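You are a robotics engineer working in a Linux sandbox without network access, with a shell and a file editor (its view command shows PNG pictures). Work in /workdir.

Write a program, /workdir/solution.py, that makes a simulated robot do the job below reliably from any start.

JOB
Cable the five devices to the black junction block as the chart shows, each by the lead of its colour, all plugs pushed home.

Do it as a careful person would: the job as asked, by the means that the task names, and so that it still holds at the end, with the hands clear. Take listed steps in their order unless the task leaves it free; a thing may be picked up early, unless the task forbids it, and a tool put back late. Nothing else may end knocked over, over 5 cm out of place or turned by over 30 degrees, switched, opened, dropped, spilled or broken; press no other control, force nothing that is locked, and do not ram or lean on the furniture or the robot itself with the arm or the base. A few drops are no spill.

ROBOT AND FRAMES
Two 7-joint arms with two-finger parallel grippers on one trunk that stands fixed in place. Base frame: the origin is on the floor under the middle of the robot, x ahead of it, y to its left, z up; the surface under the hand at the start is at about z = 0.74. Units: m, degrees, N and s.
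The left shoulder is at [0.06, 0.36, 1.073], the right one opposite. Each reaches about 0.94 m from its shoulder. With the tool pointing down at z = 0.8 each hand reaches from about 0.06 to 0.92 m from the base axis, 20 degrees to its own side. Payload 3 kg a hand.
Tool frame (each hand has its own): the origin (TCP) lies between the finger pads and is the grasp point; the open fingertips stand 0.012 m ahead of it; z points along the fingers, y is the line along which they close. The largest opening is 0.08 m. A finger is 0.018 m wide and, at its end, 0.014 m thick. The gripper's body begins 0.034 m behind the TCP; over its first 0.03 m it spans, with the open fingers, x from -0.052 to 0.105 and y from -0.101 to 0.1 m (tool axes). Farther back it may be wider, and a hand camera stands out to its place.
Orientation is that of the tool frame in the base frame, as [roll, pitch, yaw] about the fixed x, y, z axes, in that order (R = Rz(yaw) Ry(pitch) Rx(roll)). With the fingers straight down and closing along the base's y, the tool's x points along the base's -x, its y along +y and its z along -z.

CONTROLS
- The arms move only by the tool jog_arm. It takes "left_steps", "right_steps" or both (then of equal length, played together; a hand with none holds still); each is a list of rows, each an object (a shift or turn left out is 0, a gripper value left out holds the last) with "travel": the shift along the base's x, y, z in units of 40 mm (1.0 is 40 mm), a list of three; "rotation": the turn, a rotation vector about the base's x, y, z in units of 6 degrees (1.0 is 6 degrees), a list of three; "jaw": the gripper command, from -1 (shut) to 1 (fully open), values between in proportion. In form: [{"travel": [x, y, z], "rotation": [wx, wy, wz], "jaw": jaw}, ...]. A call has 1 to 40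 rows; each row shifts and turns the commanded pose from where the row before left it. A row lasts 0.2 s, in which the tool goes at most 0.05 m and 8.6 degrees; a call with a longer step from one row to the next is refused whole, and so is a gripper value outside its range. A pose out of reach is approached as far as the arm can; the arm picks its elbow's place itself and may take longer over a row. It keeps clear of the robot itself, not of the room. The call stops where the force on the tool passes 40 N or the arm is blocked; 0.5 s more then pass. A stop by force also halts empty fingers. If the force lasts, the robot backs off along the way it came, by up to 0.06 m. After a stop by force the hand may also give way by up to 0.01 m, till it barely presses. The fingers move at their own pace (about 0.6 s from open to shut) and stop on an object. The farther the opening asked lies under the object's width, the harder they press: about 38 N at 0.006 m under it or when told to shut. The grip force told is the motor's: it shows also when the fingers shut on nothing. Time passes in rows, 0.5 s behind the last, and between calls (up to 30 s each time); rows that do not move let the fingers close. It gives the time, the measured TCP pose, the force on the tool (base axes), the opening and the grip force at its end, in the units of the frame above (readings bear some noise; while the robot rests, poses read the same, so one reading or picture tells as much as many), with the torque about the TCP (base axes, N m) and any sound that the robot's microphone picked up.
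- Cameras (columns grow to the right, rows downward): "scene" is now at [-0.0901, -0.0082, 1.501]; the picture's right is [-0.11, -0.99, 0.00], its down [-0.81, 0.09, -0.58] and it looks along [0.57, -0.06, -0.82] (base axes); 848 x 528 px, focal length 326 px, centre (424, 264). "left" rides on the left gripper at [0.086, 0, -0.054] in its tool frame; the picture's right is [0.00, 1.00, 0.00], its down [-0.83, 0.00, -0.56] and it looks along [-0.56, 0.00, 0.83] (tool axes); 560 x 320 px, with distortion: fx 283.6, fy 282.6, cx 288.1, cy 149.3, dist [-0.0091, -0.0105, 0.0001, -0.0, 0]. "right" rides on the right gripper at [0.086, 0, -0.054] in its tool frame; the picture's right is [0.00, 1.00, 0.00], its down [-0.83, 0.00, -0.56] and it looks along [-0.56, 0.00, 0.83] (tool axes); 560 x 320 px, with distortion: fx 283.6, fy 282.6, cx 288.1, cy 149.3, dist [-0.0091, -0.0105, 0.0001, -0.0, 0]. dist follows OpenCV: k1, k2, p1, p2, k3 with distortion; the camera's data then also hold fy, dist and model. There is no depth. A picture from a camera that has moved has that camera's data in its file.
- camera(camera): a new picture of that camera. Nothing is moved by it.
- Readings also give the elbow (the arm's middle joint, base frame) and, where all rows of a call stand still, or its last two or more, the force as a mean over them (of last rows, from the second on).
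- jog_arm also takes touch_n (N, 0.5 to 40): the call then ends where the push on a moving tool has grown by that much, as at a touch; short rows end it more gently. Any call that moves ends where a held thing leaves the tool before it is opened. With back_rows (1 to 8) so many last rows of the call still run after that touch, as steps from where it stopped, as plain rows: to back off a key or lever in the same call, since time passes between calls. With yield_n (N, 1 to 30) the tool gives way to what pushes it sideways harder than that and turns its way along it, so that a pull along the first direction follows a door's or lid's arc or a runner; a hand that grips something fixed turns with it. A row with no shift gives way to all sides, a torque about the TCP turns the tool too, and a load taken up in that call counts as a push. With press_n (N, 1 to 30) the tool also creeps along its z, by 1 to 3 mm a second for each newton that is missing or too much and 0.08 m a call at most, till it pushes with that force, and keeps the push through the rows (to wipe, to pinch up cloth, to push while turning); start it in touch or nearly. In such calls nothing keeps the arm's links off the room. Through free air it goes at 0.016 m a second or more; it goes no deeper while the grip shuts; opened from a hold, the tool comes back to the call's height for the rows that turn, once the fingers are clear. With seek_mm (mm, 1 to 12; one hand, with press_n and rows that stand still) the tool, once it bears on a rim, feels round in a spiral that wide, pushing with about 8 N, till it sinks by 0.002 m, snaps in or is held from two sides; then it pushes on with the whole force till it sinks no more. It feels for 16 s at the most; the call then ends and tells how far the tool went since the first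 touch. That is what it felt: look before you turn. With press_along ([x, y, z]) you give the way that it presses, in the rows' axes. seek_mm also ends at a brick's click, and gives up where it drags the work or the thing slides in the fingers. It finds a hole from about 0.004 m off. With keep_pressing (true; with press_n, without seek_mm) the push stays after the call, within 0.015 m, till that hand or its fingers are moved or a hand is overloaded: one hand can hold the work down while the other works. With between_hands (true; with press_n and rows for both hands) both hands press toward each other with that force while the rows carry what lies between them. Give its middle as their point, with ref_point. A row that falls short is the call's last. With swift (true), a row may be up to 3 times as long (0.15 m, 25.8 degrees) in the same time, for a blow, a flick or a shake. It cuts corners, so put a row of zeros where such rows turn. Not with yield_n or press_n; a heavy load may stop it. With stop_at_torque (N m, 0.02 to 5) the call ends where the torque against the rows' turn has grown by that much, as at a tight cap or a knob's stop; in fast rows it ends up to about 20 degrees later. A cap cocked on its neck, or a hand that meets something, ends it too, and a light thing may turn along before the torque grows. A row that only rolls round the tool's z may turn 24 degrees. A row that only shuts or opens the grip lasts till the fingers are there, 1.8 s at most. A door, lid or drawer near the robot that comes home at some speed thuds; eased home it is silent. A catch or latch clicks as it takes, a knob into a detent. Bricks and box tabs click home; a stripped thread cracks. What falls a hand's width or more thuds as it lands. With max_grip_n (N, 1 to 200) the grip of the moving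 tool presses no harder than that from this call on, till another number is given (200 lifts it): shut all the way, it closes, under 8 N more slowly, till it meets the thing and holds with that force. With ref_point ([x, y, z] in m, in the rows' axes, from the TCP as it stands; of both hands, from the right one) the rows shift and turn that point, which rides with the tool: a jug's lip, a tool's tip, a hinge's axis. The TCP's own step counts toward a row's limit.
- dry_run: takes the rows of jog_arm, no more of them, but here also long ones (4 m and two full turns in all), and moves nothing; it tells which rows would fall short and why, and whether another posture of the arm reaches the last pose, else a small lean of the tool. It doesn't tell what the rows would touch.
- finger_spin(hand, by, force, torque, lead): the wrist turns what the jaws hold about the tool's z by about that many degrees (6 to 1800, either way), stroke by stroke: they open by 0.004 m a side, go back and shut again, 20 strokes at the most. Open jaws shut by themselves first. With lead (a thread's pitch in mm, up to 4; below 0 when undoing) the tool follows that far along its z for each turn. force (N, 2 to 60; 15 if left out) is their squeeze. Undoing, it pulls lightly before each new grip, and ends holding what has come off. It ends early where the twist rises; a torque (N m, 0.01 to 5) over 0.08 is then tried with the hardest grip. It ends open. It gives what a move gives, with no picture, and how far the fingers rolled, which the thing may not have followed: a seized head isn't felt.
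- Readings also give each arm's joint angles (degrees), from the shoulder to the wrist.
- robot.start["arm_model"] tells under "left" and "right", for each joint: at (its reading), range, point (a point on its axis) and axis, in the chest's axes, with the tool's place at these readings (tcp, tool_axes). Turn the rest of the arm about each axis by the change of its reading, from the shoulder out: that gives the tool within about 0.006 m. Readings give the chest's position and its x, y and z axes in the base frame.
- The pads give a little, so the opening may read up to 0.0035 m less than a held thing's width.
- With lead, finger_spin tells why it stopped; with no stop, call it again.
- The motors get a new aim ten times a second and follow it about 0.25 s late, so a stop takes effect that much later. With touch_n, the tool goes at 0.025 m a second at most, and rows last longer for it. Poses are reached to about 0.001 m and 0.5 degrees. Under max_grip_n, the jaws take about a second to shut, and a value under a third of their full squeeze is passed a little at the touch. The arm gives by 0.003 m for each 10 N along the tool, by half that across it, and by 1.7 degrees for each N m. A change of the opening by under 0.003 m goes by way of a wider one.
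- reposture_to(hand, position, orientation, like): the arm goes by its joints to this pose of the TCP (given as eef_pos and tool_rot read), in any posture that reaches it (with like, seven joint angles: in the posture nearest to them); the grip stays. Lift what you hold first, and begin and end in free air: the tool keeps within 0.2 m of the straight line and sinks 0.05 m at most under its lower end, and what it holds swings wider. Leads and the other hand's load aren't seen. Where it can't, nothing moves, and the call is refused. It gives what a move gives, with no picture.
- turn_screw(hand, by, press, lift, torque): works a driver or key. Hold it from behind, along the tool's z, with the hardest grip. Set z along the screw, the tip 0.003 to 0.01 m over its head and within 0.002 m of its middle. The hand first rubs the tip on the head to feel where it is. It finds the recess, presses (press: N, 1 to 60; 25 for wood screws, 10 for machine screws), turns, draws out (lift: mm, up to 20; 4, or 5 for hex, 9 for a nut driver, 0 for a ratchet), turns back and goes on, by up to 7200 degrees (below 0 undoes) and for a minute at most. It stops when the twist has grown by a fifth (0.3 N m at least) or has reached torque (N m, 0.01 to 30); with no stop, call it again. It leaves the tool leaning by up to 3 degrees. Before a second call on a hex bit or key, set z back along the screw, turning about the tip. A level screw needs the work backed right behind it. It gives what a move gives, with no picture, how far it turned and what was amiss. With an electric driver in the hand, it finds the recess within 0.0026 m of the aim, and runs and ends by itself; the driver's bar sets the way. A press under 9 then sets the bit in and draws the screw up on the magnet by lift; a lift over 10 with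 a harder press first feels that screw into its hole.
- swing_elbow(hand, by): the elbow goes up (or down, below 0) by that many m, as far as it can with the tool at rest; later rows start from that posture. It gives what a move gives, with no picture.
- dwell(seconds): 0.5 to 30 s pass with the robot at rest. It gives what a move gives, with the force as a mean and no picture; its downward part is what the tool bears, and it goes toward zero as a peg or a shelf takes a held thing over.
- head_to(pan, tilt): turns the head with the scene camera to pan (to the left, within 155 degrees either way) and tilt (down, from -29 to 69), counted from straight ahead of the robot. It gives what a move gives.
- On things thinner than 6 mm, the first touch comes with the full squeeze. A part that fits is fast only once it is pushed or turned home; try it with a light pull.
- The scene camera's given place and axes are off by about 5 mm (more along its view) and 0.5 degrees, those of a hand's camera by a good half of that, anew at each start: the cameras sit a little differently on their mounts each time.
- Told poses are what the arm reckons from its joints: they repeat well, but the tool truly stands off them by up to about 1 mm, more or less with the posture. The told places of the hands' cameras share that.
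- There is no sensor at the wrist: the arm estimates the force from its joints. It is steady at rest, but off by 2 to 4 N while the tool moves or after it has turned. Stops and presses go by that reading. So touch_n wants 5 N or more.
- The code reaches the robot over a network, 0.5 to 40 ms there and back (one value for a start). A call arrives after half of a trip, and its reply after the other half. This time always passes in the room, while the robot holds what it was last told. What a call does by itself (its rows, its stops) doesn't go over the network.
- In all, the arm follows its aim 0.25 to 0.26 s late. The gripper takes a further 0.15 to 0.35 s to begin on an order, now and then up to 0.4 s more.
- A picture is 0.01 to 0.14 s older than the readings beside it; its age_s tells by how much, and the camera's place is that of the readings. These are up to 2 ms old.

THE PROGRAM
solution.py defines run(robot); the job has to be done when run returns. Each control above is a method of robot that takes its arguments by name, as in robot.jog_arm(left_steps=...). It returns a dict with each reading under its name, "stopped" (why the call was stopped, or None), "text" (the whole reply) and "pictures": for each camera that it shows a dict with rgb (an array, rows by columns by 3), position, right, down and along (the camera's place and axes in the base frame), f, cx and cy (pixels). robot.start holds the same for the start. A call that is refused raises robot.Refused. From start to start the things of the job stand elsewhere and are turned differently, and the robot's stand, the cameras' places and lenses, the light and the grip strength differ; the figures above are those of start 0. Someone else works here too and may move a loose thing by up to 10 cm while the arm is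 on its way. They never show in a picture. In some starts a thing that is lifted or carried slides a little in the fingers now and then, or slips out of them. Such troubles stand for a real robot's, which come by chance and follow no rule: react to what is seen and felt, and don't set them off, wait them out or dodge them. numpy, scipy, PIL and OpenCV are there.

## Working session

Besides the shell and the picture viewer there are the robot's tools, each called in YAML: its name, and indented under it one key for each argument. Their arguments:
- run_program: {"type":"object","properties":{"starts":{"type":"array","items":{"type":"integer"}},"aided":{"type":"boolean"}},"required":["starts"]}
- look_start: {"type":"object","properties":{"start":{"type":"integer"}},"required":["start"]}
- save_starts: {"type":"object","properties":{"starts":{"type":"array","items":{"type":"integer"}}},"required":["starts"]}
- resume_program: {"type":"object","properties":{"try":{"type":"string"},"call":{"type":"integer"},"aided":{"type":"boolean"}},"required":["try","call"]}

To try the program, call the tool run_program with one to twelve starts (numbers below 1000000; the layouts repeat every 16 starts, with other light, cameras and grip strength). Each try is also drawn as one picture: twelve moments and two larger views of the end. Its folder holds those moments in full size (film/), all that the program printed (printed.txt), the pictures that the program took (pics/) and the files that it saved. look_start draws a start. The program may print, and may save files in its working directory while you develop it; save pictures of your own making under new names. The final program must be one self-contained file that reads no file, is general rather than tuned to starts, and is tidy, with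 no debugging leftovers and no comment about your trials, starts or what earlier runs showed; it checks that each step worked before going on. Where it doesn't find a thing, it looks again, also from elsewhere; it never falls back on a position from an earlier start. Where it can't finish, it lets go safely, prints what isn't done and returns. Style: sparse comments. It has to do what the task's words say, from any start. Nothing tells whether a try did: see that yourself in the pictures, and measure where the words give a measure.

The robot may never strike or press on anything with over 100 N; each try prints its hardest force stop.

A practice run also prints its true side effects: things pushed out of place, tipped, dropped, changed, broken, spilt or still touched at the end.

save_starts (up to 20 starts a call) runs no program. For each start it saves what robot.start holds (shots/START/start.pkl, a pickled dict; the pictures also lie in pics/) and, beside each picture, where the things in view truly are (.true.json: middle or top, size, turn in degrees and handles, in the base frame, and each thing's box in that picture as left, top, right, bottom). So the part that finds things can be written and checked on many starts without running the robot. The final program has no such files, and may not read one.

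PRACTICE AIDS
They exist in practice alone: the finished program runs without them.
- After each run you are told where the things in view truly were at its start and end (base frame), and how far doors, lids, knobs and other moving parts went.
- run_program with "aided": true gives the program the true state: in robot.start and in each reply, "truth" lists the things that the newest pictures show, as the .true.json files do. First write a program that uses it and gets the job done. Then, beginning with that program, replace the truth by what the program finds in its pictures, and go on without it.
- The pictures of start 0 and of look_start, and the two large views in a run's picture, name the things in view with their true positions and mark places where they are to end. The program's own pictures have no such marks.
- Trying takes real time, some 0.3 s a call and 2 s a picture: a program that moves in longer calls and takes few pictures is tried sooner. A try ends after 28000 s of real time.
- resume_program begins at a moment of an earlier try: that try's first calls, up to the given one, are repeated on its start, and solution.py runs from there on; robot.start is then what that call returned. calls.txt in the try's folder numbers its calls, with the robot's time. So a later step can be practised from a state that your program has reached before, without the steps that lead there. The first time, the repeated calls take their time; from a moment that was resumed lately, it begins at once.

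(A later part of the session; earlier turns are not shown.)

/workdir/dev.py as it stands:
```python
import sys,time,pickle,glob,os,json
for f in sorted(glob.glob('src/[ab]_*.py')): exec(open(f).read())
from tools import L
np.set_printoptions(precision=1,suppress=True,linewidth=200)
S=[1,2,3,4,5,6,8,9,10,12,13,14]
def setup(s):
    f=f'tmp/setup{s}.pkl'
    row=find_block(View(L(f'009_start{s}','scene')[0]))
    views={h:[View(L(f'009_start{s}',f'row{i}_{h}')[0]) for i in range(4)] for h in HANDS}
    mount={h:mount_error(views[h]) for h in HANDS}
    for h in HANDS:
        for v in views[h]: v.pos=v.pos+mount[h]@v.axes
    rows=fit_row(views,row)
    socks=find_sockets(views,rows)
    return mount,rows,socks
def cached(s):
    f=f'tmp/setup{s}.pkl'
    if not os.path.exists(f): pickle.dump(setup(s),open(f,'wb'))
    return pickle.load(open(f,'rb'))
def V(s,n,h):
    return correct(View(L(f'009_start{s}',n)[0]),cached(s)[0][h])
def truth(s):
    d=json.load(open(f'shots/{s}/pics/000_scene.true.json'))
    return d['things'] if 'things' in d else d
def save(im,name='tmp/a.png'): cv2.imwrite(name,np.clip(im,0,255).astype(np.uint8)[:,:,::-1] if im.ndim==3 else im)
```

run_program:
  starts: [16,20,21,23,24,26,27,29,30,31,1,3]

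```text
start 16: the program ran to its end; ended at 510 s after 357 calls; force stops 0; side effects: none; picture: runs/024_start16/film.png
truly, at the start (base frame, m): orange lead middle [0.429, 0.075, 0.743]; orange plug middle [0.422, 0.347, 0.747], turned -179.0 degrees; orange plug middle [0.435, -0.197, 0.747], turned -179.0 degrees; green lead middle [0.309, -0.09, 0.743]; green plug middle [0.297, 0.182, 0.747], turned -177.0 degrees; green plug middle [0.322, -0.361, 0.747], turned -177.0 degrees; purple lead middle [0.377, 0.017, 0.743]; purple plug middle [0.376, 0.289, 0.747], turned -180.0 degrees; purple plug middle [0.379, -0.255, 0.747], turned -180.0 degrees; yellow lead middle [0.485, 0.113, 0.743]; yellow plug middle [0.495, 0.384, 0.747], turned 178.0 degrees; yellow plug middle [0.474, -0.159, 0.747], turned 178.0 degrees; black lead middle [0.34, 0.029, 0.743]; black plug middle [0.341, 0.301, 0.747], turned 180.0 degrees; black plug middle [0.34, -0.243, 0.747], turned 180.0 degrees; cabling chart middle [0.809, 0.095, 0.918], turned -83.0 degrees
truly, at the end (base frame, m): orange lead middle [0.405, 0.272, 0.759]; orange plug middle [0.537, 0.4, 0.781], turned 90.0 degrees; orange plug middle [0.537, 0.146, 0.781], turned -90.0 degrees; green lead middle [0.403, 0.173, 0.761]; green plug middle [0.537, 0.29, 0.782], turned 90.0 degrees; green plug middle [0.537, 0.054, 0.782], turned -91.0 degrees; purple lead middle [0.409, 0.05, 0.76]; purple plug middle [0.537, 0.192, 0.782], turned 90.0 degrees; purple plug middle [0.537, -0.09, 0.782], turned -91.0 degrees; yellow lead middle [0.412, -0.049, 0.76]; yellow plug middle [0.537, 0.1, 0.782], turned 90.0 degrees; yellow plug middle [0.537, -0.2, 0.782], turned -90.0 degrees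; black lead middle [0.417, -0.151, 0.756]; black plug middle [0.537, 0.008, 0.782], turned 90.0 degrees; black plug middle [0.536, -0.31, 0.78], turned -89.0 degrees
time 509.6 home 10 cpu 92

start 20: the program ran to its end; ended at 460 s after 300 calls; force stops 0; side effects: none; picture: runs/024_start20/film.png
truly, at the start (base frame, m): orange lead middle [0.593, 0.141, 0.743]; orange plug middle [0.567, 0.412, 0.747], turned -177.0 degrees; orange plug middle [0.607, -0.13, 0.747], turned -174.0 degrees; green lead middle [0.389, -0.019, 0.743]; green plug middle [0.385, 0.253, 0.747], turned -179.0 degrees; green plug middle [0.394, -0.291, 0.747], turned -179.0 degrees; purple lead middle [0.509, 0.081, 0.744]; purple plug middle [0.592, 0.335, 0.748], turned 160.0 degrees; purple plug middle [0.486, -0.186, 0.747], turned -179.0 degrees; yellow lead middle [0.557, 0.049, 0.743]; yellow plug middle [0.538, 0.32, 0.747], turned 176.0 degrees; yellow plug middle [0.578, -0.223, 0.747], turned -177.0 degrees; black lead middle [0.463, -0.002, 0.743]; black plug middle [0.477, 0.27, 0.747], turned 177.0 degrees; black plug middle [0.449, -0.273, 0.747], turned 177.0 degrees
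truly, at the end (base frame, m): orange lead middle [0.505, 0.221, 0.759]; orange plug middle [0.637, 0.35, 0.782], turned 90.0 degrees; orange plug middle [0.637, 0.096, 0.782], turned -90.0 degrees; green lead middle [0.503, 0.121, 0.761]; green plug middle [0.637, 0.24, 0.782], turned 90.0 degrees; green plug middle [0.637, 0.004, 0.782], turned -90.0 degrees; purple lead middle [0.509, 0.0, 0.759]; purple plug middle [0.637, 0.142, 0.782], turned 90.0 degrees; purple plug middle [0.637, -0.14, 0.781], turned -90.0 degrees; yellow lead middle [0.512, -0.101, 0.759]; yellow plug middle [0.637, 0.05, 0.782], turned 90.0 degrees; yellow plug middle [0.637, -0.25, 0.782], turned -90.0 degrees; black lead middle [0.517, -0.201, 0.758]; black plug middle [0.637, -0.042, 0.782], turned 90.0 degrees; black plug middle [0.637, -0.36, 0.782], turned -90.0 degrees
time 460.4 home 10 cpu 87

start 21: the program ran to its end; ended at 582 s after 409 calls; force stops 3, the hardest at 40 N; side effects: none; picture: runs/024_start21/film.png
truly, at the start (base frame, m): orange lead middle [0.457, 0.09, 0.745]; orange plug middle [0.515, 0.348, 0.747], turned -174.0 degrees; orange plug middle [0.408, -0.169, 0.747], turned -174.0 degrees; green lead middle [0.281, 0.101, 0.743]; green plug middle [0.279, 0.373, 0.747], turned -180.0 degrees; green plug middle [0.283, -0.171, 0.747], turned -180.0 degrees; purple lead middle [0.371, -0.019, 0.743]; purple plug middle [0.361, 0.253, 0.747], turned -178.0 degrees; purple plug middle [0.381, -0.291, 0.747], turned -178.0 degrees; yellow lead middle [0.454, 0.114, 0.743]; yellow plug middle [0.409, 0.369, 0.747], turned 166.0 degrees; yellow plug middle [0.509, -0.141, 0.747], turned 173.0 degrees; black lead middle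 [0.335, 0.062, 0.743]; black plug middle [0.323, 0.334, 0.747], turned -178.0 degrees; black plug middle [0.346, -0.21, 0.747], turned -178.0 degrees; cabling chart middle [0.802, 0.029, 0.918], turned -100.0 degrees
truly, at the end (base frame, m): orange lead middle [0.405, 0.271, 0.76]; orange plug middle [0.537, 0.4, 0.782], turned 90.0 degrees; orange plug middle [0.537, 0.146, 0.782], turned -90.0 degrees; green lead middle [0.403, 0.172, 0.761]; green plug middle [0.537, 0.29, 0.782], turned 90.0 degrees; green plug middle [0.537, 0.054, 0.781], turned -90.0 degrees; purple lead middle [0.409, 0.051, 0.759]; purple plug middle [0.537, 0.192, 0.782], turned 91.0 degrees; purple plug middle [0.537, -0.09, 0.782], turned -90.0 degrees; yellow lead middle [0.412, -0.051, 0.759]; yellow plug middle [0.537, 0.1, 0.782], turned 90.0 degrees; yellow plug middle [0.537, -0.2, 0.782], turned -90.0 degrees; black lead middle [0.417, -0.151, 0.758]; black plug middle [0.537, 0.008, 0.782], turned 90.0 degrees; black plug middle [0.537, -0.31, 0.781], turned -90.0 degrees
time 581.9 home 10 cpu 113

start 23: the program ran to its end; ended at 450 s after 333 calls; force stops 0; side effects: none; picture: runs/024_start23/film.png
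truly, at the start (base frame, m): orange lead middle [0.445, 0.068, 0.743]; orange plug middle [0.448, 0.34, 0.747], turned 179.0 degrees; orange plug middle [0.441, -0.204, 0.747], turned 179.0 degrees; green lead middle [0.291, -0.063, 0.743]; green plug middle [0.295, 0.209, 0.747], turned 179.0 degrees; green plug middle [0.288, -0.335, 0.747], turned 179.0 degrees; purple lead middle [0.389, -0.14, 0.743]; purple plug middle [0.365, 0.131, 0.747], turned -175.0 degrees; purple plug middle [0.412, -0.411, 0.747], turned -175.0 degrees; yellow lead middle [0.503, -0.15, 0.743]; yellow plug middle [0.513, 0.122, 0.747], turned 178.0 degrees; yellow plug middle [0.493, -0.421, 0.747], turned 178.0 degrees; black lead middle [0.348, 0.094, 0.743]; black plug middle [0.368, 0.365, 0.747], turned 176.0 degrees; black plug middle [0.327, -0.177, 0.747], turned 176.0 degrees; cabling chart middle [0.806, -0.113, 0.918], turned -93.0 degrees
truly, at the end (base frame, m): orange lead middle [0.405, 0.171, 0.76]; orange plug middle [0.537, 0.3, 0.782], turned 90.0 degrees; orange plug middle [0.537, 0.046, 0.782], turned -90.0 degrees; green lead middle [0.403, 0.069, 0.76]; green plug middle [0.537, 0.19, 0.782], turned 90.0 degrees; green plug middle [0.537, -0.046, 0.781], turned -90.0 degrees; purple lead middle [0.409, -0.05, 0.76]; purple plug middle [0.537, 0.092, 0.782], turned 90.0 degrees; purple plug middle [0.537, -0.19, 0.782], turned -90.0 degrees; yellow lead middle [0.412, -0.15, 0.759]; yellow plug middle [0.537, 0.0, 0.781], turned 90.0 degrees; yellow plug middle [0.537, -0.3, 0.782], turned -90.0 degrees; black lead middle [0.417, -0.251, 0.758]; black plug middle [0.537, -0.092, 0.782], turned 90.0 degrees; black plug middle [0.537, -0.41, 0.782], turned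 -90.0 degrees
time 449.5 home 10 cpu 85

start 24: the program ran to its end; ended at 548 s after 374 calls; force stops 0; side effects: none; picture: runs/024_start24/film.png
truly, at the start (base frame, m): orange lead middle [0.471, 0.007, 0.744]; orange plug middle [0.451, 0.278, 0.747], turned -178.0 degrees; orange plug middle [0.475, -0.264, 0.747], turned 180.0 degrees; green lead middle [0.297, -0.179, 0.743]; green plug middle [0.279, 0.093, 0.747], turned -176.0 degrees; green plug middle [0.315, -0.45, 0.747], turned -176.0 degrees; purple lead middle [0.345, -0.149, 0.743]; purple plug middle [0.318, 0.122, 0.747], turned -174.0 degrees; purple plug middle [0.371, -0.42, 0.747], turned -174.0 degrees; yellow lead middle [0.524, 0.013, 0.743]; yellow plug middle [0.517, 0.284, 0.747], turned -179.0 degrees; yellow plug middle [0.53, -0.259, 0.747], turned -179.0 degrees; black lead middle [0.457, -0.078, 0.743]; black plug middle [0.396, 0.185, 0.747], turned -171.0 degrees; black plug middle [0.519, -0.34, 0.747], turned -179.0 degrees; cabling chart middle [0.817, -0.089, 0.918], turned -99.0 degrees
truly, at the end (base frame, m): orange lead middle [0.405, 0.119, 0.759]; orange plug middle [0.537, 0.25, 0.782], turned 91.0 degrees; orange plug middle [0.537, -0.004, 0.782], turned -90.0 degrees; green lead middle [0.403, 0.021, 0.76]; green plug middle [0.537, 0.14, 0.782], turned 90.0 degrees; green plug middle [0.537, -0.096, 0.782], turned -90.0 degrees; purple lead middle [0.409, -0.098, 0.76]; purple plug middle [0.537, 0.042, 0.782], turned 90.0 degrees; purple plug middle [0.537, -0.24, 0.782], turned -90.0 degrees; yellow lead middle [0.412, -0.199, 0.761]; yellow plug middle [0.537, -0.05, 0.782], turned 90.0 degrees; yellow plug middle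 [0.537, -0.35, 0.782], turned -90.0 degrees; black lead middle [0.417, -0.302, 0.759]; black plug middle [0.537, -0.142, 0.782], turned 90.0 degrees; black plug middle [0.537, -0.46, 0.782], turned -91.0 degrees
time 548.2 home 10 cpu 95

start 26: the program ran to its end; ended at 490 s after 342 calls; force stops 0; side effects: none; picture: runs/024_start26/film.png
truly, at the start (base frame, m): orange lead middle [0.501, -0.045, 0.746]; orange plug middle [0.509, 0.228, 0.747], turned 176.0 degrees; orange plug middle [0.502, -0.317, 0.747], turned -179.0 degrees; green lead middle [0.305, 0.048, 0.743]; green plug middle [0.303, 0.32, 0.747], turned -180.0 degrees; green plug middle [0.307, -0.224, 0.747], turned -180.0 degrees; purple lead middle [0.375, -0.008, 0.743]; purple plug middle [0.396, 0.263, 0.747], turned 176.0 degrees; purple plug middle [0.354, -0.279, 0.747], turned 176.0 degrees; yellow lead middle [0.507, 0.059, 0.743]; yellow plug middle [0.527, 0.329, 0.747], turned 180.0 degrees; yellow plug middle [0.481, -0.211, 0.747], turned 178.0 degrees; black lead middle [0.414, 0.101, 0.743]; black plug middle [0.426, 0.373, 0.747], turned 178.0 degrees; black plug middle [0.403, -0.171, 0.747], turned 178.0 degrees; cabling chart middle [0.836, 0.113, 0.918], turned -79.0 degrees
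truly, at the end (base frame, m): orange lead middle [0.405, 0.27, 0.759]; orange plug middle [0.537, 0.4, 0.781], turned 90.0 degrees; orange plug middle [0.537, 0.146, 0.782], turned -90.0 degrees; green lead middle [0.403, 0.171, 0.761]; green plug middle [0.537, 0.29, 0.782], turned 90.0 degrees; green plug middle [0.537, 0.054, 0.782], turned -90.0 degrees; purple lead middle [0.409, 0.051, 0.759]; purple plug middle [0.537, 0.192, 0.782], turned 90.0 degrees; purple plug middle [0.537, -0.09, 0.782], turned -90.0 degrees; yellow lead middle [0.412, -0.05, 0.759]; yellow plug middle [0.537, 0.1, 0.782], turned 90.0 degrees; yellow plug middle [0.537, -0.2, 0.782], turned -89.0 degrees; black lead middle [0.417, -0.151, 0.759]; black plug middle [0.537, 0.008, 0.782], turned 90.0 degrees; black plug middle [0.537, -0.31, 0.782], turned -90.0 degrees
time 490.1 home 10 cpu 87

start 27: the program ran to its end; ended at 626 s after 457 calls; force stops 0; side effects: none; picture: runs/024_start27/film.png
truly, at the start (base frame, m): orange lead middle [0.41, 0.061, 0.745]; orange plug middle [0.442, 0.33, 0.747], turned 174.0 degrees; orange plug middle [0.419, -0.207, 0.747], turned -166.0 degrees; green lead middle [0.305, -0.121, 0.743]; green plug middle [0.286, 0.151, 0.747], turned -176.0 degrees; green plug middle [0.323, -0.392, 0.747], turned -176.0 degrees; purple lead middle [0.502, -0.047, 0.743]; purple plug middle [0.5, 0.225, 0.747], turned -180.0 degrees; purple plug middle [0.504, -0.319, 0.747], turned -180.0 degrees; yellow lead middle [0.426, 0.024, 0.743]; yellow plug middle [0.389, 0.292, 0.747], turned -179.0 degrees; yellow plug middle [0.466, -0.243, 0.747], turned -176.0 degrees; black lead middle [0.347, -0.011, 0.743]; black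 plug middle [0.342, 0.261, 0.747], turned -179.0 degrees; black plug middle [0.353, -0.283, 0.747], turned -179.0 degrees; cabling chart middle [0.771, -0.119, 0.918], turned -93.0 degrees
truly, at the end (base frame, m): orange lead middle [0.405, 0.17, 0.758]; orange plug middle [0.537, 0.3, 0.782], turned 90.0 degrees; orange plug middle [0.537, 0.046, 0.781], turned -91.0 degrees; green lead middle [0.403, 0.07, 0.76]; green plug middle [0.537, 0.19, 0.782], turned 90.0 degrees; green plug middle [0.537, -0.046, 0.781], turned -90.0 degrees; purple lead middle [0.409, -0.05, 0.761]; purple plug middle [0.537, 0.092, 0.782], turned 90.0 degrees; purple plug middle [0.537, -0.19, 0.782], turned -90.0 degrees; yellow lead middle [0.413, -0.153, 0.757]; yellow plug middle [0.537, 0.0, 0.782], turned 90.0 degrees; yellow plug middle [0.537, -0.3, 0.782], turned -90.0 degrees; black lead middle [0.417, -0.25, 0.759]; black plug middle [0.537, -0.092, 0.782], turned 90.0 degrees; black plug middle [0.537, -0.41, 0.782], turned -90.0 degrees
time 625.6 home 10 cpu 123

start 29: the program ran to its end; ended at 457 s after 307 calls; force stops 0; side effects: none; picture: runs/024_start29/film.png
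truly, at the start (base frame, m): orange lead middle [0.463, -0.017, 0.743]; orange plug middle [0.454, 0.255, 0.747], turned -179.0 degrees; orange plug middle [0.481, -0.289, 0.747], turned -175.0 degrees; green lead middle [0.359, -0.201, 0.743]; green plug middle [0.357, 0.071, 0.747], turned -179.0 degrees; green plug middle [0.362, -0.473, 0.747], turned -179.0 degrees; purple lead middle [0.544, -0.021, 0.743]; purple plug middle [0.5, 0.245, 0.747], turned -177.0 degrees; purple plug middle [0.568, -0.288, 0.747], turned 175.0 degrees; yellow lead middle [0.53, -0.176, 0.744]; yellow plug middle [0.548, 0.094, 0.747], turned -178.0 degrees; yellow plug middle [0.523, -0.446, 0.747], turned -177.0 degrees; black lead middle [0.437, -0.191, 0.743]; black plug middle [0.405, 0.079, 0.747], turned -173.0 degrees; black plug middle [0.475, -0.461, 0.747], turned -171.0 degrees; cabling chart middle [0.83, -0.036, 0.918], turned -90.0 degrees
truly, at the end (base frame, m): orange lead middle [0.455, 0.12, 0.759]; orange plug middle [0.587, 0.25, 0.782], turned 90.0 degrees; orange plug middle [0.587, -0.004, 0.782], turned -90.0 degrees; green lead middle [0.453, 0.021, 0.762]; green plug middle [0.587, 0.14, 0.782], turned 90.0 degrees; green plug middle [0.587, -0.096, 0.782], turned -90.0 degrees; purple lead middle [0.459, -0.099, 0.76]; purple plug middle [0.587, 0.042, 0.782], turned 90.0 degrees; purple plug middle [0.587, -0.24, 0.782], turned -90.0 degrees; yellow lead middle [0.462, -0.201, 0.76]; yellow plug middle [0.587, -0.05, 0.782], turned 90.0 degrees; yellow plug middle [0.587, -0.35, 0.782], turned -90.0 degrees; black lead middle [0.467, -0.301, 0.758]; black plug middle [0.587, -0.142, 0.782], turned 90.0 degrees; black plug middle [0.587, -0.46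, 0.782], turned -90.0 degrees
time 457.0 home 10 cpu 74

start 30: the program ran to its end; ended at 489 s after 346 calls; force stops 0; side effects: io green lead a on the floor; io green lead b on the floor; picture: runs/024_start30/film.png
truly, at the start (base frame, m): orange lead middle [0.487, -0.09, 0.744]; orange plug middle [0.501, 0.181, 0.748], turned 177.0 degrees; orange plug middle [0.469, -0.362, 0.747], turned 177.0 degrees; green lead middle [0.287, -0.022, 0.743]; green plug middle [0.294, 0.25, 0.747], turned 179.0 degrees; green plug middle [0.281, -0.294, 0.747], turned 179.0 degrees; purple lead middle [0.5, 0.095, 0.743]; purple plug middle [0.471, 0.365, 0.747], turned -172.0 degrees; purple plug middle [0.527, -0.175, 0.747], turned -174.0 degrees; yellow lead middle [0.438, 0.01, 0.743]; yellow plug middle [0.402, 0.275, 0.75], turned -161.0 degrees; yellow plug middle [0.419, -0.26, 0.747], turned 174.0 degrees; black lead middle [0.368, 0.133, 0.743]; black plug middle [0.408, 0.402, 0.747], turned 171.0 degrees; black plug middle [0.328, -0.136, 0.747], turned 172.0 degrees; cabling chart middle [0.823, 0.069, 0.918], turned -108.0 degrees
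truly, at the end (base frame, m): orange lead middle [0.405, 0.222, 0.759]; orange plug middle [0.537, 0.35, 0.781], turned 89.0 degrees; orange plug middle [0.537, 0.096, 0.781], turned -90.0 degrees; green plug middle [0.133, 0.561, 0.008], turned -56.0 degrees; purple lead middle [0.408, -0.002, 0.758]; purple plug middle [0.536, 0.141, 0.781], turned 93.0 degrees; purple plug middle [0.537, -0.14, 0.782], turned -90.0 degrees; yellow lead middle [0.413, -0.101, 0.758]; yellow plug middle [0.537, 0.05, 0.782], turned 90.0 degrees; yellow plug middle [0.537, -0.25, 0.782], turned -90.0 degrees; black lead middle [0.417, -0.2, 0.76]; black plug middle [0.537, -0.042, 0.782], turned 90.0 degrees; black plug middle [0.537, -0.36, 0.782], turned -90.0 degrees
time 488.6 home 8 cpu 107
Not done: the green lead's device end.
Not done: the green lead's block end.

start 31: the program ran to its end; ended at 761 s after 502 calls; force stops 1, the hardest at 52 N; side effects: none; picture: runs/024_start31/film.png
truly, at the start (base frame, m): orange lead middle [0.423, -0.011, 0.743]; orange plug middle [0.422, 0.261, 0.747], turned -180.0 degrees; orange plug middle [0.425, -0.283, 0.747], turned -180.0 degrees; green lead middle [0.282, 0.031, 0.743]; green plug middle [0.284, 0.303, 0.747], turned 180.0 degrees; green plug middle [0.281, -0.241, 0.747], turned 180.0 degrees; purple lead middle [0.492, -0.088, 0.743]; purple plug middle [0.482, 0.184, 0.747], turned -175.0 degrees; purple plug middle [0.486, -0.36, 0.747], turned 178.0 degrees; yellow lead middle [0.516, 0.061, 0.743]; yellow plug middle [0.506, 0.331, 0.747], turned 179.0 degrees; yellow plug middle [0.511, -0.209, 0.747], turned 172.0 degrees; black lead middle [0.347, -0.064, 0.743]; black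 plug middle [0.352, 0.208, 0.747], turned 179.0 degrees; black plug middle [0.341, -0.336, 0.747], turned 179.0 degrees; cabling chart middle [0.754, -0.072, 0.918], turned -89.0 degrees
truly, at the end (base frame, m): orange lead middle [0.404, 0.223, 0.76]; orange plug middle [0.536, 0.349, 0.782], turned 91.0 degrees; orange plug middle [0.537, 0.096, 0.781], turned -90.0 degrees; green lead middle [0.403, 0.123, 0.76]; green plug middle [0.537, 0.24, 0.782], turned 90.0 degrees; green plug middle [0.537, 0.004, 0.782], turned -90.0 degrees; purple lead middle [0.41, -0.003, 0.757]; purple plug middle [0.537, 0.142, 0.782], turned 90.0 degrees; purple plug middle [0.537, -0.14, 0.782], turned -90.0 degrees; yellow lead middle [0.42, -0.088, 0.763]; yellow plug middle [0.537, 0.05, 0.782], turned 90.0 degrees; yellow plug middle [0.537, -0.25, 0.782], turned -90.0 degrees; black lead middle [0.419, -0.184, 0.762]; black plug middle [0.537, -0.042, 0.782], turned 90.0 degrees; black plug middle [0.537, -0.36, 0.782], turned -90.0 degrees
time 760.9 home 10 cpu 134

start 1: the program ran to its end; ended at 655 s after 493 calls; force stops 0; side effects: none; picture: runs/024_start1/film.png
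truly, at the start (base frame, m): orange lead middle [0.493, 0.146, 0.747]; orange plug middle [0.46, 0.416, 0.747], turned 5.0 degrees; orange plug middle [0.536, -0.122, 0.747], turned 3.0 degrees; green lead middle [0.289, 0.031, 0.743]; green plug middle [0.297, 0.303, 0.747], turned 178.0 degrees; green plug middle [0.28, -0.241, 0.747], turned 178.0 degrees; purple lead middle [0.372, -0.024, 0.743]; purple plug middle [0.384, 0.248, 0.747], turned 177.0 degrees; purple plug middle [0.36, -0.296, 0.747], turned 177.0 degrees; yellow lead middle [0.488, 0.039, 0.743]; yellow plug middle [0.443, 0.304, 0.748], turned -155.0 degrees; yellow plug middle [0.514, -0.232, 0.747], turned -173.0 degrees; black lead middle [0.366, 0.162, 0.743]; black plug middle [0.39, 0.433, 0.747], turned 175.0 degrees; black plug middle [0.343, -0.109, 0.747], turned 175.0 degrees; cabling chart middle [0.833, 0.157, 0.918], turned -90.0 degrees
truly, at the end (base frame, m): orange lead middle [0.405, 0.271, 0.761]; orange plug middle [0.537, 0.4, 0.783], turned 91.0 degrees; orange plug middle [0.537, 0.146, 0.782], turned -90.0 degrees; green lead middle [0.403, 0.171, 0.761]; green plug middle [0.537, 0.29, 0.782], turned 90.0 degrees; green plug middle [0.537, 0.054, 0.782], turned -90.0 degrees; purple lead middle [0.41, 0.053, 0.758]; purple plug middle [0.537, 0.192, 0.782], turned 90.0 degrees; purple plug middle [0.537, -0.09, 0.782], turned -90.0 degrees; yellow lead middle [0.412, -0.049, 0.76]; yellow plug middle [0.537, 0.1, 0.782], turned 90.0 degrees; yellow plug middle [0.537, -0.2, 0.782], turned -90.0 degrees; black lead middle [0.416, -0.149, 0.759]; black plug middle [0.537, 0.007, 0.782], turned 91.0 degrees; black plug middle [0.537, -0.31, 0.782], turned -91.0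 degrees
time 654.6 home 10 cpu 117

start 3: the program ran to its end; ended at 728 s after 588 calls; force stops 0; side effects: io purple lead a on the floor; io purple lead b on the floor; io yellow lead b on the floor; picture: runs/024_start3/film.png
truly, at the start (base frame, m): orange lead middle [0.464, 0.106, 0.745]; orange plug middle [0.498, 0.373, 0.748], turned 171.0 degrees; orange plug middle [0.5, -0.156, 0.748], turned -158.0 degrees; green lead middle [0.335, -0.075, 0.743]; green plug middle [0.313, 0.196, 0.747], turned -175.0 degrees; green plug middle [0.358, -0.346, 0.747], turned -175.0 degrees; purple lead middle [0.463, -0.046, 0.743]; purple plug middle [0.515, 0.221, 0.748], turned 169.0 degrees; purple plug middle [0.411, -0.313, 0.748], turned 168.0 degrees; yellow lead middle [0.47, 0.011, 0.745]; yellow plug middle [0.452, 0.281, 0.748], turned -179.0 degrees; yellow plug middle [0.526, -0.253, 0.748], turned -162.0 degrees; black lead middle [0.363, 0.125, 0.745]; black plug middle [0.322, 0.394, 0.747], turned -175.0 degrees; black plug middle [0.429, -0.138, 0.747], turned -166.0 degrees; cabling chart middle [0.813, -0.038, 0.918], turned -99.0 degrees
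truly, at the end (base frame, m): orange lead middle [0.406, 0.271, 0.759]; orange plug middle [0.537, 0.4, 0.783], turned 90.0 degrees; orange plug middle [0.537, 0.146, 0.782], turned -90.0 degrees; green lead middle [0.403, 0.173, 0.76]; green plug middle [0.537, 0.29, 0.782], turned 90.0 degrees; green plug middle [0.537, 0.054, 0.782], turned -90.0 degrees; purple lead middle [0.327, -0.363, 0.004]; purple plug middle [0.139, -0.305, 0.008], turned 86.0 degrees; yellow lead middle [0.264, 0.074, 0.026]; yellow plug middle [0.181, -0.084, 0.053], turned -1.0 degrees; black lead middle [0.307, -0.011, 0.715]; black plug middle [0.536, 0.008, 0.783], turned 90.0 degrees; black plug middle [0.214, -0.021, 0.504], turned 106.0 degrees
time 728.1 home 5 cpu 148
Not done: the purple lead's device end.
Not done: the purple lead's block end.
Not done: the yellow lead's device end.
Not done: the yellow lead's block end.
Not done: the black lead's device end.
```

```bash
cd /workdir; cp -r src tmp/src_v24; ./lg.sh 024_start30 024_start3 | cut -c1-360; python mont.py 024_start30 | head -1; cp tmp/a.png tmp/b.png
```

```text
== 024_start30

v9 [cf21]l gr(260,187)>180 (ends,-1,-25,1.95) |spot d0.245 u0.580 r gr(273,-348)>-56 (ends,-1,-25,1.95) |spot d0.245 u0.050 e.86 e.85 |move [left, right] {step: 0.03} SHORT None stopped in row 8 (right hand): the held thing left the tool; the commanded pose is |put False d0.245 u0.588 d0.245 u0.040 |HEARD thud, thud jog_arm 
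v13 [cf4]l bl(147,338)>-102 (side,81,4,1.0) |spot d0.245 u-0.050 r bl(226,-191)>-422 (side,-98,4,1.0) |spot d0.245 u-0.580 s.81 s.89 put 
v17 [cf3]r ye(135,-315)>-311 (side,83,4,1.3) |spot d0.185 u-0.580 l ye(140,216)>-10 (side,103,4,1.0) |spot d0.185 u-0.050 s.81 s.84 put 
v21 r or(85,-416)>36 (ends,-3,12,1.63) |spot d0.215 u0.050 l or(54,118)>291 (ends,-2,12,1.63) |spot d0.215 u0.580 e.92 e.88 put 
v25 r pu(31,-231)>-201 (corners,13,20,1.77) |spot d0.125 u-0.580 l pu(84,302)>82 (ends,7,12,1.64) |spot d0.125 u-0.050 c.9 e.88 put |move [right] {} SHORT None None [(([ 0.401, -0.439, 0.908]), ([ 54., 14., -80., 142., -142., -32., 119.]))] 
v29 l pu(125,-42)>82 (final,86,20,0.0) f.8 OK 
v32 l ye(173,-42)>-10 (ends,1,12,1.62) e.89 put 
v35 l ye(186,-7)>-10 (final,91,20,0.0) f.78 |move [left] {} SHORT None None [(([0.508, 0.05 , 0.79 ]), ([-86., -47., 132., 129., 71., 16., -9.]))] put 
v38 l ye(184,-1)>-10 (final,74,20,0.62) f.79 OK 
v41 r or(212,55)>36 (final,-91,20,0.0) f.88 OK 
v44 r bl(245,-47)>-102 (final,88,20,0.0) f.82 OK 
v47 r ye(81,-457)>-311 (final,-44,20,0.6) f.88 OK 
v50 l or(219,484)>291 (final,94,20,0.0) f.84 OK |from [-18.4 0. -0.3] 
     ~ [-8.7 0. -0.4] F[-2. -1. -2.] w0.0138 None : the force on the tool changed by as much as was asked; the commanded pose 
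     ~ [-14.5 0.5 0.9] F[ 1. -1. 0.] w0.0138 None 
     ~ [ 1. -1.1 -1.8] F[-1. -1. -0.] w0.0138 snap : it sank and bears again, or is held from two sides; the commanded pose i |move [left] {} SHORT None None [(([0.487, 0.351, 0.913]), ([-114., -26., 100., 138., -119., -33., 119.]))] 
v53 r pu(111,-348)>-201 (final,-68,20,0.38) f.78 OK 
v56 r bl(238,-495)>-422 (final,-90,20,0.0) f.9 OK 
v59 NONE 
v61 NONE |tugged green 0.180 
v63 NONE |tugged green -0.056 
v65 NONE |tugged green 0.180 
v67 NONE |tugged green -0.056 
v69 NONE |tugged green 0.180 
v71 NONE |tugged green -0.056 
v73 NONE |tugged green 0.180 
v75 NONE
== 024_start3

v9 [cf5]l gr(241,91)>189 (ends,5,12,1.64) |spot d0.270 u0.580 r gr(196,-441)>-47 (side,-85,4,1.0) |spot d0.270 u0.050 e.89 s.84 put 
v13 [cf2]r bl(126,-235)>-414 (side,-75,4,1.3) |spot d0.245 u-0.580 l bl(231,288)>-93 (side,95,4,1.0) |spot d0.245 u-0.050 s.89 s.87 put 
v17 l pu(40,115)>91 (corners,-17,20,1.78) |spot d0.190 u-0.050 r pu(141,-409)>-192 (side,-102,4,1.0) |spot d0.190 u-0.580 c.9 s.84 put 
v21 l ye(123,110)>-1 (ends,-24,12,1.7) |spot d0.220 u-0.050 r ye(57,-375)>-303 (side,-28,24,1.7) |spot d0.220 u-0.580 e.79 s.83 put 
v25 l ye(228,-54)>-1 (corners,-166,20,2.56) |spot d0.270 u-0.050 r ye(219,-590)>-303 (side,-80,4,1.54) |spot d0.270 u-0.580 c.76 s.85 put |move [right] {} SHORT None None [(([ 0.285, -0.48 , 0.822]), ([-86., -53., 96., 174., 90., 48., 12.]))] 
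v29 l or(104,111)>300 (side,57,4,1.0) |spot d0.215 u0.580 r or(195,-360)>45 (side,-51,4,1.0) |spot d0.215 u0.050 s.79 s.86 put 
v33 [cf5]l bl(248,190)>-93 (ends,6,-25,2.98) |spot d0.145 u-0.050 r bl(250,-340)>-414 (ends,-7,12,2.17) |spot d0.145 u-0.580 e.67 e.71 |move [right] {} SHORT None None [(([ 0.305, -0.24 , 0.854]), ([-29., -71., 90., 174., 90., 66., -16.]))] put 
v37 [cf2]r gr(212,-13)>-47 (corners,9,20,2.07) |spot d0.270 u0.050 l gr(271,516)>189 (side,95,4,1.0) |spot d0.270 u0.580 e.78 s.83 put 
v41 r or(196,-12)>45 (ends,-14,12,2.85) |spot d0.140 u0.050 l or(215,517)>300 (side,93,4,1.14) |spot d0.140 u0.580 e.78 s.84 put 
v45 l bl(179,-49)>-93 (side,34,4,1.45) |spot d0.130 u-0.050 r bl(152,-524)>-414 (side,-61,4,1.05) |spot d0.130 u-0.580 s.64 s.88 put 
v49 [cf11]r pu(262,-469)>-192 (ends,-35,-25,2.07) |spot d0.255 u-0.580 l pu(110,26)>91 (side,70,4,1.0) |spot d0.255 u-0.050 e.82 s.8 put 
v53 [cf2]r bl(113,-579)>-414 (side,-39,4,1.26) |spot d0.205 u-0.580 l bl(188,-137)>-93 (side,55,4,1.18) |spot d0.205 u-0.050 s.86 s.75 put 
v57 l bl(202,-50)>-93 (side,90,4,1.3) |spot d0.165 u-0.050 r bl(202,-582)>-414 (side,-85,4,1.24) |spot d0.165 u-0.580 s.86 s.88 put 
v61 [cf1]l pu(263,-65)>91 (corners,-35,20,1.9) |spot d0.220 u-0.050 r pu(194,-538)>-192 (side,-107,4,1.39) |spot d0.220 u-0.580 c.9 s.78 put 
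v65 [cf2]l bl(167,-96)>-93 (ends,-15,12,1.68) |spot d0.135 u-0.050 r bl(166,-606)>-414 (side,-63,4,1.33) |spot d0.135 u-0.580 e.79 s.9 put 
v69 r pu(167,-530)>-192 (ends,1,12,1.68) |spot d0.235 u-0.580 l pu(229,-81)>91 (side,35,4,1.09) |spot d0.235 u-0.050 CLOSE-NONE 
v72 l bl(152,-69)>-93 (final,59,20,0.0) f.77 |HEARD snap, thud, thud jog_arm OK 
v75 [cf1]l or(159,51)>45 (side,77,4,1.39) s.78 put 
v78 r or(156,49)>45 (final,-85,20,0.0) f.87 OK 
v81 [cf1]l gr(266,47)>-47 (side,89,4,1.39) s.71 put 
v84 r gr(180,43)>-47 (final,-87,20,0.0) f.86 OK 
v87 l gr(218,389)>189 (final,91,20,0.0) f.83 OK 
v90 l or(157,502)>300 (final,88,20,0.0) f.83 OK 
v93 NONE 
v95 NONE |tugged purple -0.192 
v97 NONE |tugged yellow -0.303 
v99 NONE put |tugged black -0.414 
v101 NONE |tugged purple 0.091 
v103 NONE |tugged yellow -0.001 
v105 NONE |tugged purple -0.192 
v107 NONE |tugged yellow -0.303 
v109 NONE
```

View /workdir/tmp/b.png

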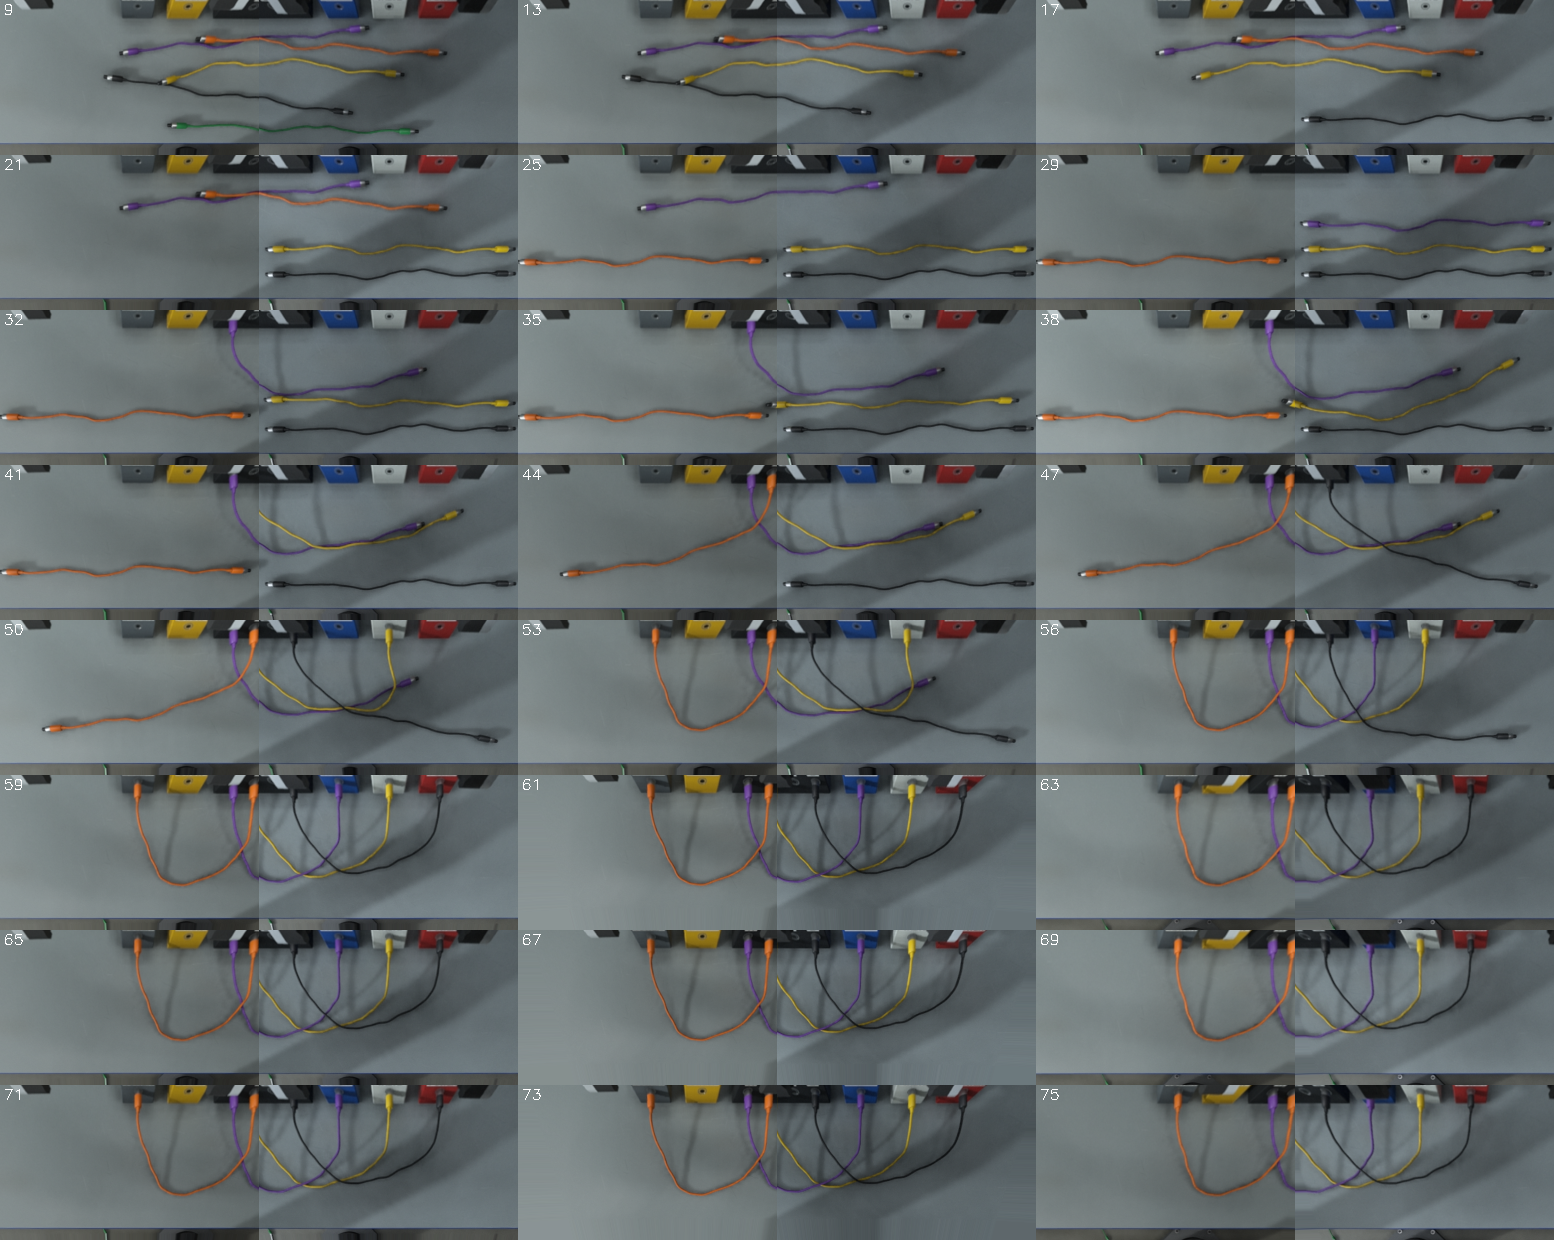

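```bash
cd /workdir; python mont.py 024_start3 17 21 25 29 33 37 41 45 49 53 57 61 65 69 72 75 78 81; sed -n 1,34p runs/024_start30/log.txt | cut -c1-330; sed -n 38,62p runs/024_start30/calls.txt | tr '\n' ';'
```

```text
layout True [0.555 0.061 0.   ] {'left': array([-2.7,  0.5,  4.9]), 'right': array([-0.7,  1.2,  0.2])} 11.7
T17 survey v9 or(54,119,88|0.89) or(85,-416,-94|0.89) gr(260,187,89|0.83) gr(273,-348,-91|0.83) pu(29,-230,-84|0.85) pu(83,302,98|0.81) ye(135,-314,-97|0.88) ye(150,211,108|0.78) bl(226,-191,-98|0.94) bl(148,338,81|0.92)
    cannot follow [('left', array([0.294, 0.248, 0.754]), 89)] left hand would fall short: row 5 (row 5: joint 4 at its end (1 is at the shoulder); short by 0.338 m and 1.0 degrees; another posture of the arm reaches the last pose)
    cannot follow [('left', array([0.294, 0.248, 0.756]), 89)] left hand would fall short: row 5 (row 5: joint 4 at its end (1 is at the shoulder); short by 0.246 m and 1.0 degrees; another posture of the arm reaches the last pose)
    cannot follow [('left', array([0.294, 0.248, 0.754]), -91)] left hand would fall short: row 2, 5 (row 2: joint 4 at its end (1 is at the shoulder); short by 0.009 m and 3.0 degrees; another posture of the arm reaches the last pose)
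    cannot follow [('left', array([0.294, 0.257, 0.762]), 0)] left hand would fall short: row 1, 2, 3, 4, 5, 6, 7 (row 1: joint 2, 4 at its end (1 is at the shoulder); short by 0.03 m and 3.0 degrees; another posture of the arm reaches the last pose)
    cannot follow [('left', array([0.286, 0.257, 0.755]), -15)] left hand would fall short: row 1, 2, 3, 4, 5, 6, 7 (row 1: joint 2, 4 at its end (1 is at the shoulder); short by 0.03 m and 3.0 degrees; another posture of the arm reaches the last pose)
    cannot follow [('left', array([0.294, 0.257, 0.762]), 178)] left hand would fall short: row 3, 4, 5, 6 (row 3: joint 7 at its end (1 is at the shoulder); short by 0.036 m and 27.0 degrees; another posture of the arm reaches the last pose)
    cannot follow [('left', array([0.294, 0.248, 0.754]), -53)] left hand would fall short: row 1, 2, 4 (row 1: joint 4 at its end (1 is at the shoulder); short by 0.026 m and 6.0 degrees; another posture of the arm reaches the last pose)
    cannot follow [('left', array([0.303, 0.256, 0.755]), -167)] left hand would fall short: row 5, 6, 7, 8 (row 5: joint 1, 7 at its end (1 is at the shoulder); short by 0.047 m and 0.0 degrees; another posture of the arm reaches the last pose)
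    cannot follow [('left', array([0.294, 0.257, 0.763]), -179)] left hand would fall short: row 2, 3, 4, 5, 6, 7, 8, 9 (row 2: joint 2, 4 at its end (1 is at the shoulder); short by 0.033 m and 24.0 degrees; another posture of the arm reaches the last pose)
    cannot follow [('left', array([0.294, 0.208, 0.754]), 89)] left hand would fall short: row 5 (row 5: joint 4 at its end (1 is at the shoulder); short by 0.294 m and 1.0 degrees; another posture of the arm reaches the last pose)
    cannot follow [('right', array([ 0.282, -0.287,  0.754]), -91)] right hand would fall short: row 2, 3, 4, 5 (row 2: joint 2, 4 at its end (1 is at the shoulder); short by 0.033 m and 14.0 degrees; another posture of the arm reaches the last pose)
    cannot follow [('right', array([ 0.282, -0.287,  0.756]), -91)] right hand would fall short: row 2, 3, 5, 6, 7, 8 (row 2: joint 2, 4 at its end (1 is at the shoulder); short by 0.033 m and 14.0 degrees; another posture of the arm reaches the last pose)
    cannot follow [('right', array([ 0.282, -0.287,  0.754]), 89)] right hand would fall short: row 2, 3, 4, 5 (row 2: joint 2, 4 at its end (1 is at the shoulder); short by 0.038 m and 16.0 degrees; another posture of the arm reaches the last pose)
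    cannot follow [('right', array([ 0.281, -0.296,  0.762]), -2)] right hand would fall short: row 1, 2, 3, 4, 5, 6, 7 (row 1: joint 4 at its end (1 is at the shoulder); short by 0.049 m and 4.0 degrees; another posture of the arm reaches the last pose)
    cannot follow [('right', array([ 0.273, -0.296,  0.755]), 13)] right hand would fall short: row 1, 2, 3, 4, 5, 6, 7 (row 1: joint 4 at its end (1 is at the shoulder); short by 0.049 m and 6.0 degrees; another posture of the arm reaches the last pose)
    cannot follow [('right', array([ 0.282, -0.287,  0.754]), 69)] right hand would fall short: row 1, 2, 3, 4, 5, 6, 7 (row 1: joint 4 at its end (1 is at the shoulder); short by 0.044 m and 14.0 degrees; another posture of the arm reaches the last pose)
    cannot follow [('right', array([ 0.281, -0.296,  0.762]), -180)] right hand would fall short: row 3, 4, 5, 6 (row 3: joint 2, 4 at its end (1 is at the shoulder); short by 0.019 m and 16.0 degrees; another posture of the arm reaches the last pose)
    cannot follow [('right', array([ 0.282, -0.287,  0.754]), 51)] right hand would fall short: row 1, 2, 3, 4, 5, 6, 7 (row 1: joint 4 at its end (1 is at the shoulder); short by 0.047 m and 12.0 degrees; another posture of the arm reaches the last pose)
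    cannot follow [('right', array([ 0.289, -0.296,  0.755]), 165)] right hand would fall short: row 2 (row 2: joint 2, 4 at its end (1 is at the shoulder); short by 0.019 m and 14.0 degrees; another posture of the arm reaches the last pose)
    cannot follow [('right', array([ 0.281, -0.296,  0.763]), 177)] right hand would fall short: row 2, 3, 4, 5, 6 (row 2: the arm would meet the robot's body; short by 0.009 m and 7.0 degrees; another posture of the arm reaches the last pose)
    cannot follow [('right', array([ 0.282, -0.247,  0.754]), -91)] right hand would fall short: row 2, 3 (row 2: joint 2, 4 at its end (1 is at the shoulder); short by 0.033 m and 14.0 degrees; another posture of the arm reaches the last pose)
  choose ('left', 'green', 'd0.260 u0.187', 'to 0.180', ('ends', -1, -25, 1.95))
  spot d0.245 u0.580
  choose ('right', 'green', 'd0.273 u-0.348', 'to -0.056', ('ends', -1, -25, 1.95))
  spot d0.245 u0.050
    cannot follow [('left', array([0.295, 0.255, 0.762]), -1), ('right', array([ 0.281, -0.296,  0.763]), 1)] left hand would fall short: row 1, 2, 3, 4, 5, 6, 7 (row 1: joint 4 at its end (1 is at the shoulder); short by 0.001 m and 3.0 degrees; another posture of the arm reaches the last pose)
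    cannot follow [('left', array([0.287, 0.255, 0.755]), -16), ('right', array([ 0.281, -0.296,  0.763]), 1)] left hand would fall short: row 1, 2, 3, 4, 5, 6, 7 (row 1: joint 4 at its end (1 is at the shoulder); short by 0.0 m and 4.0 degrees; another posture of the arm reaches the last pose)
  close v10 ('off', array([ 0. , -1.5,  0. ]), 0.86, 'ends', -25, 'z0.7629', 1.96)
  take True w 0.0453 z0.7629
    cannot follow [('left', array([0.295, 0.255, 0.763]), -4), ('right', array([ 0.281, -0.298,  0.762]), -2)] right hand would fall short: row 1, 2, 3, 4, 5, 6, 7 (row 1: the arm would meet the robot's body; short by 0.001 m and 12.0 degrees; another posture of the arm reaches the last pose)
    cannot follow [('left', array([0.295, 0.255, 0.763]), -4), ('right', array([ 0.273, -0.298,  0.755]), 13)] right hand would fall short: row 1, 2, 3, 4, 5, 6, 7 (row 1: joint 4 at its end (1 is at the shoulder); short by 0.001 m and 13.0 degrees; another posture of the arm reaches the last pose)
  close v11 ('off', array([ 0., -2.,  0.]), 0.85, 'ends', -25, 'z0.7629', 1.95)
38 23.1 s dry_run;39 23.1 s dry_run;40 24.8 s jog_arm;41 24.8 s camera;42 26.1 s dry_run;43 26.2 s dry_run;44 26.2 s dry_run;45 27.1 s jog_arm;46 28.5 s jog_arm;47 30.8 s jog_arm;48 30.8 s camera;49 31.6 s dry_run;50 31.6 s dry_run;51 31.7 s dry_run;52 32.6 s jog_arm;53 33.9 s jog_arm;54 36.3 s jog_arm;55 38.3 s jog_arm;56 39.5 s jog_arm;57 42.7 s jog_arm;58 44.1 s jog_arm;59 45.4 s jog_arm;60 48.2 s jog_arm;61 48.2 s camera;62 48.3 s camera;
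```

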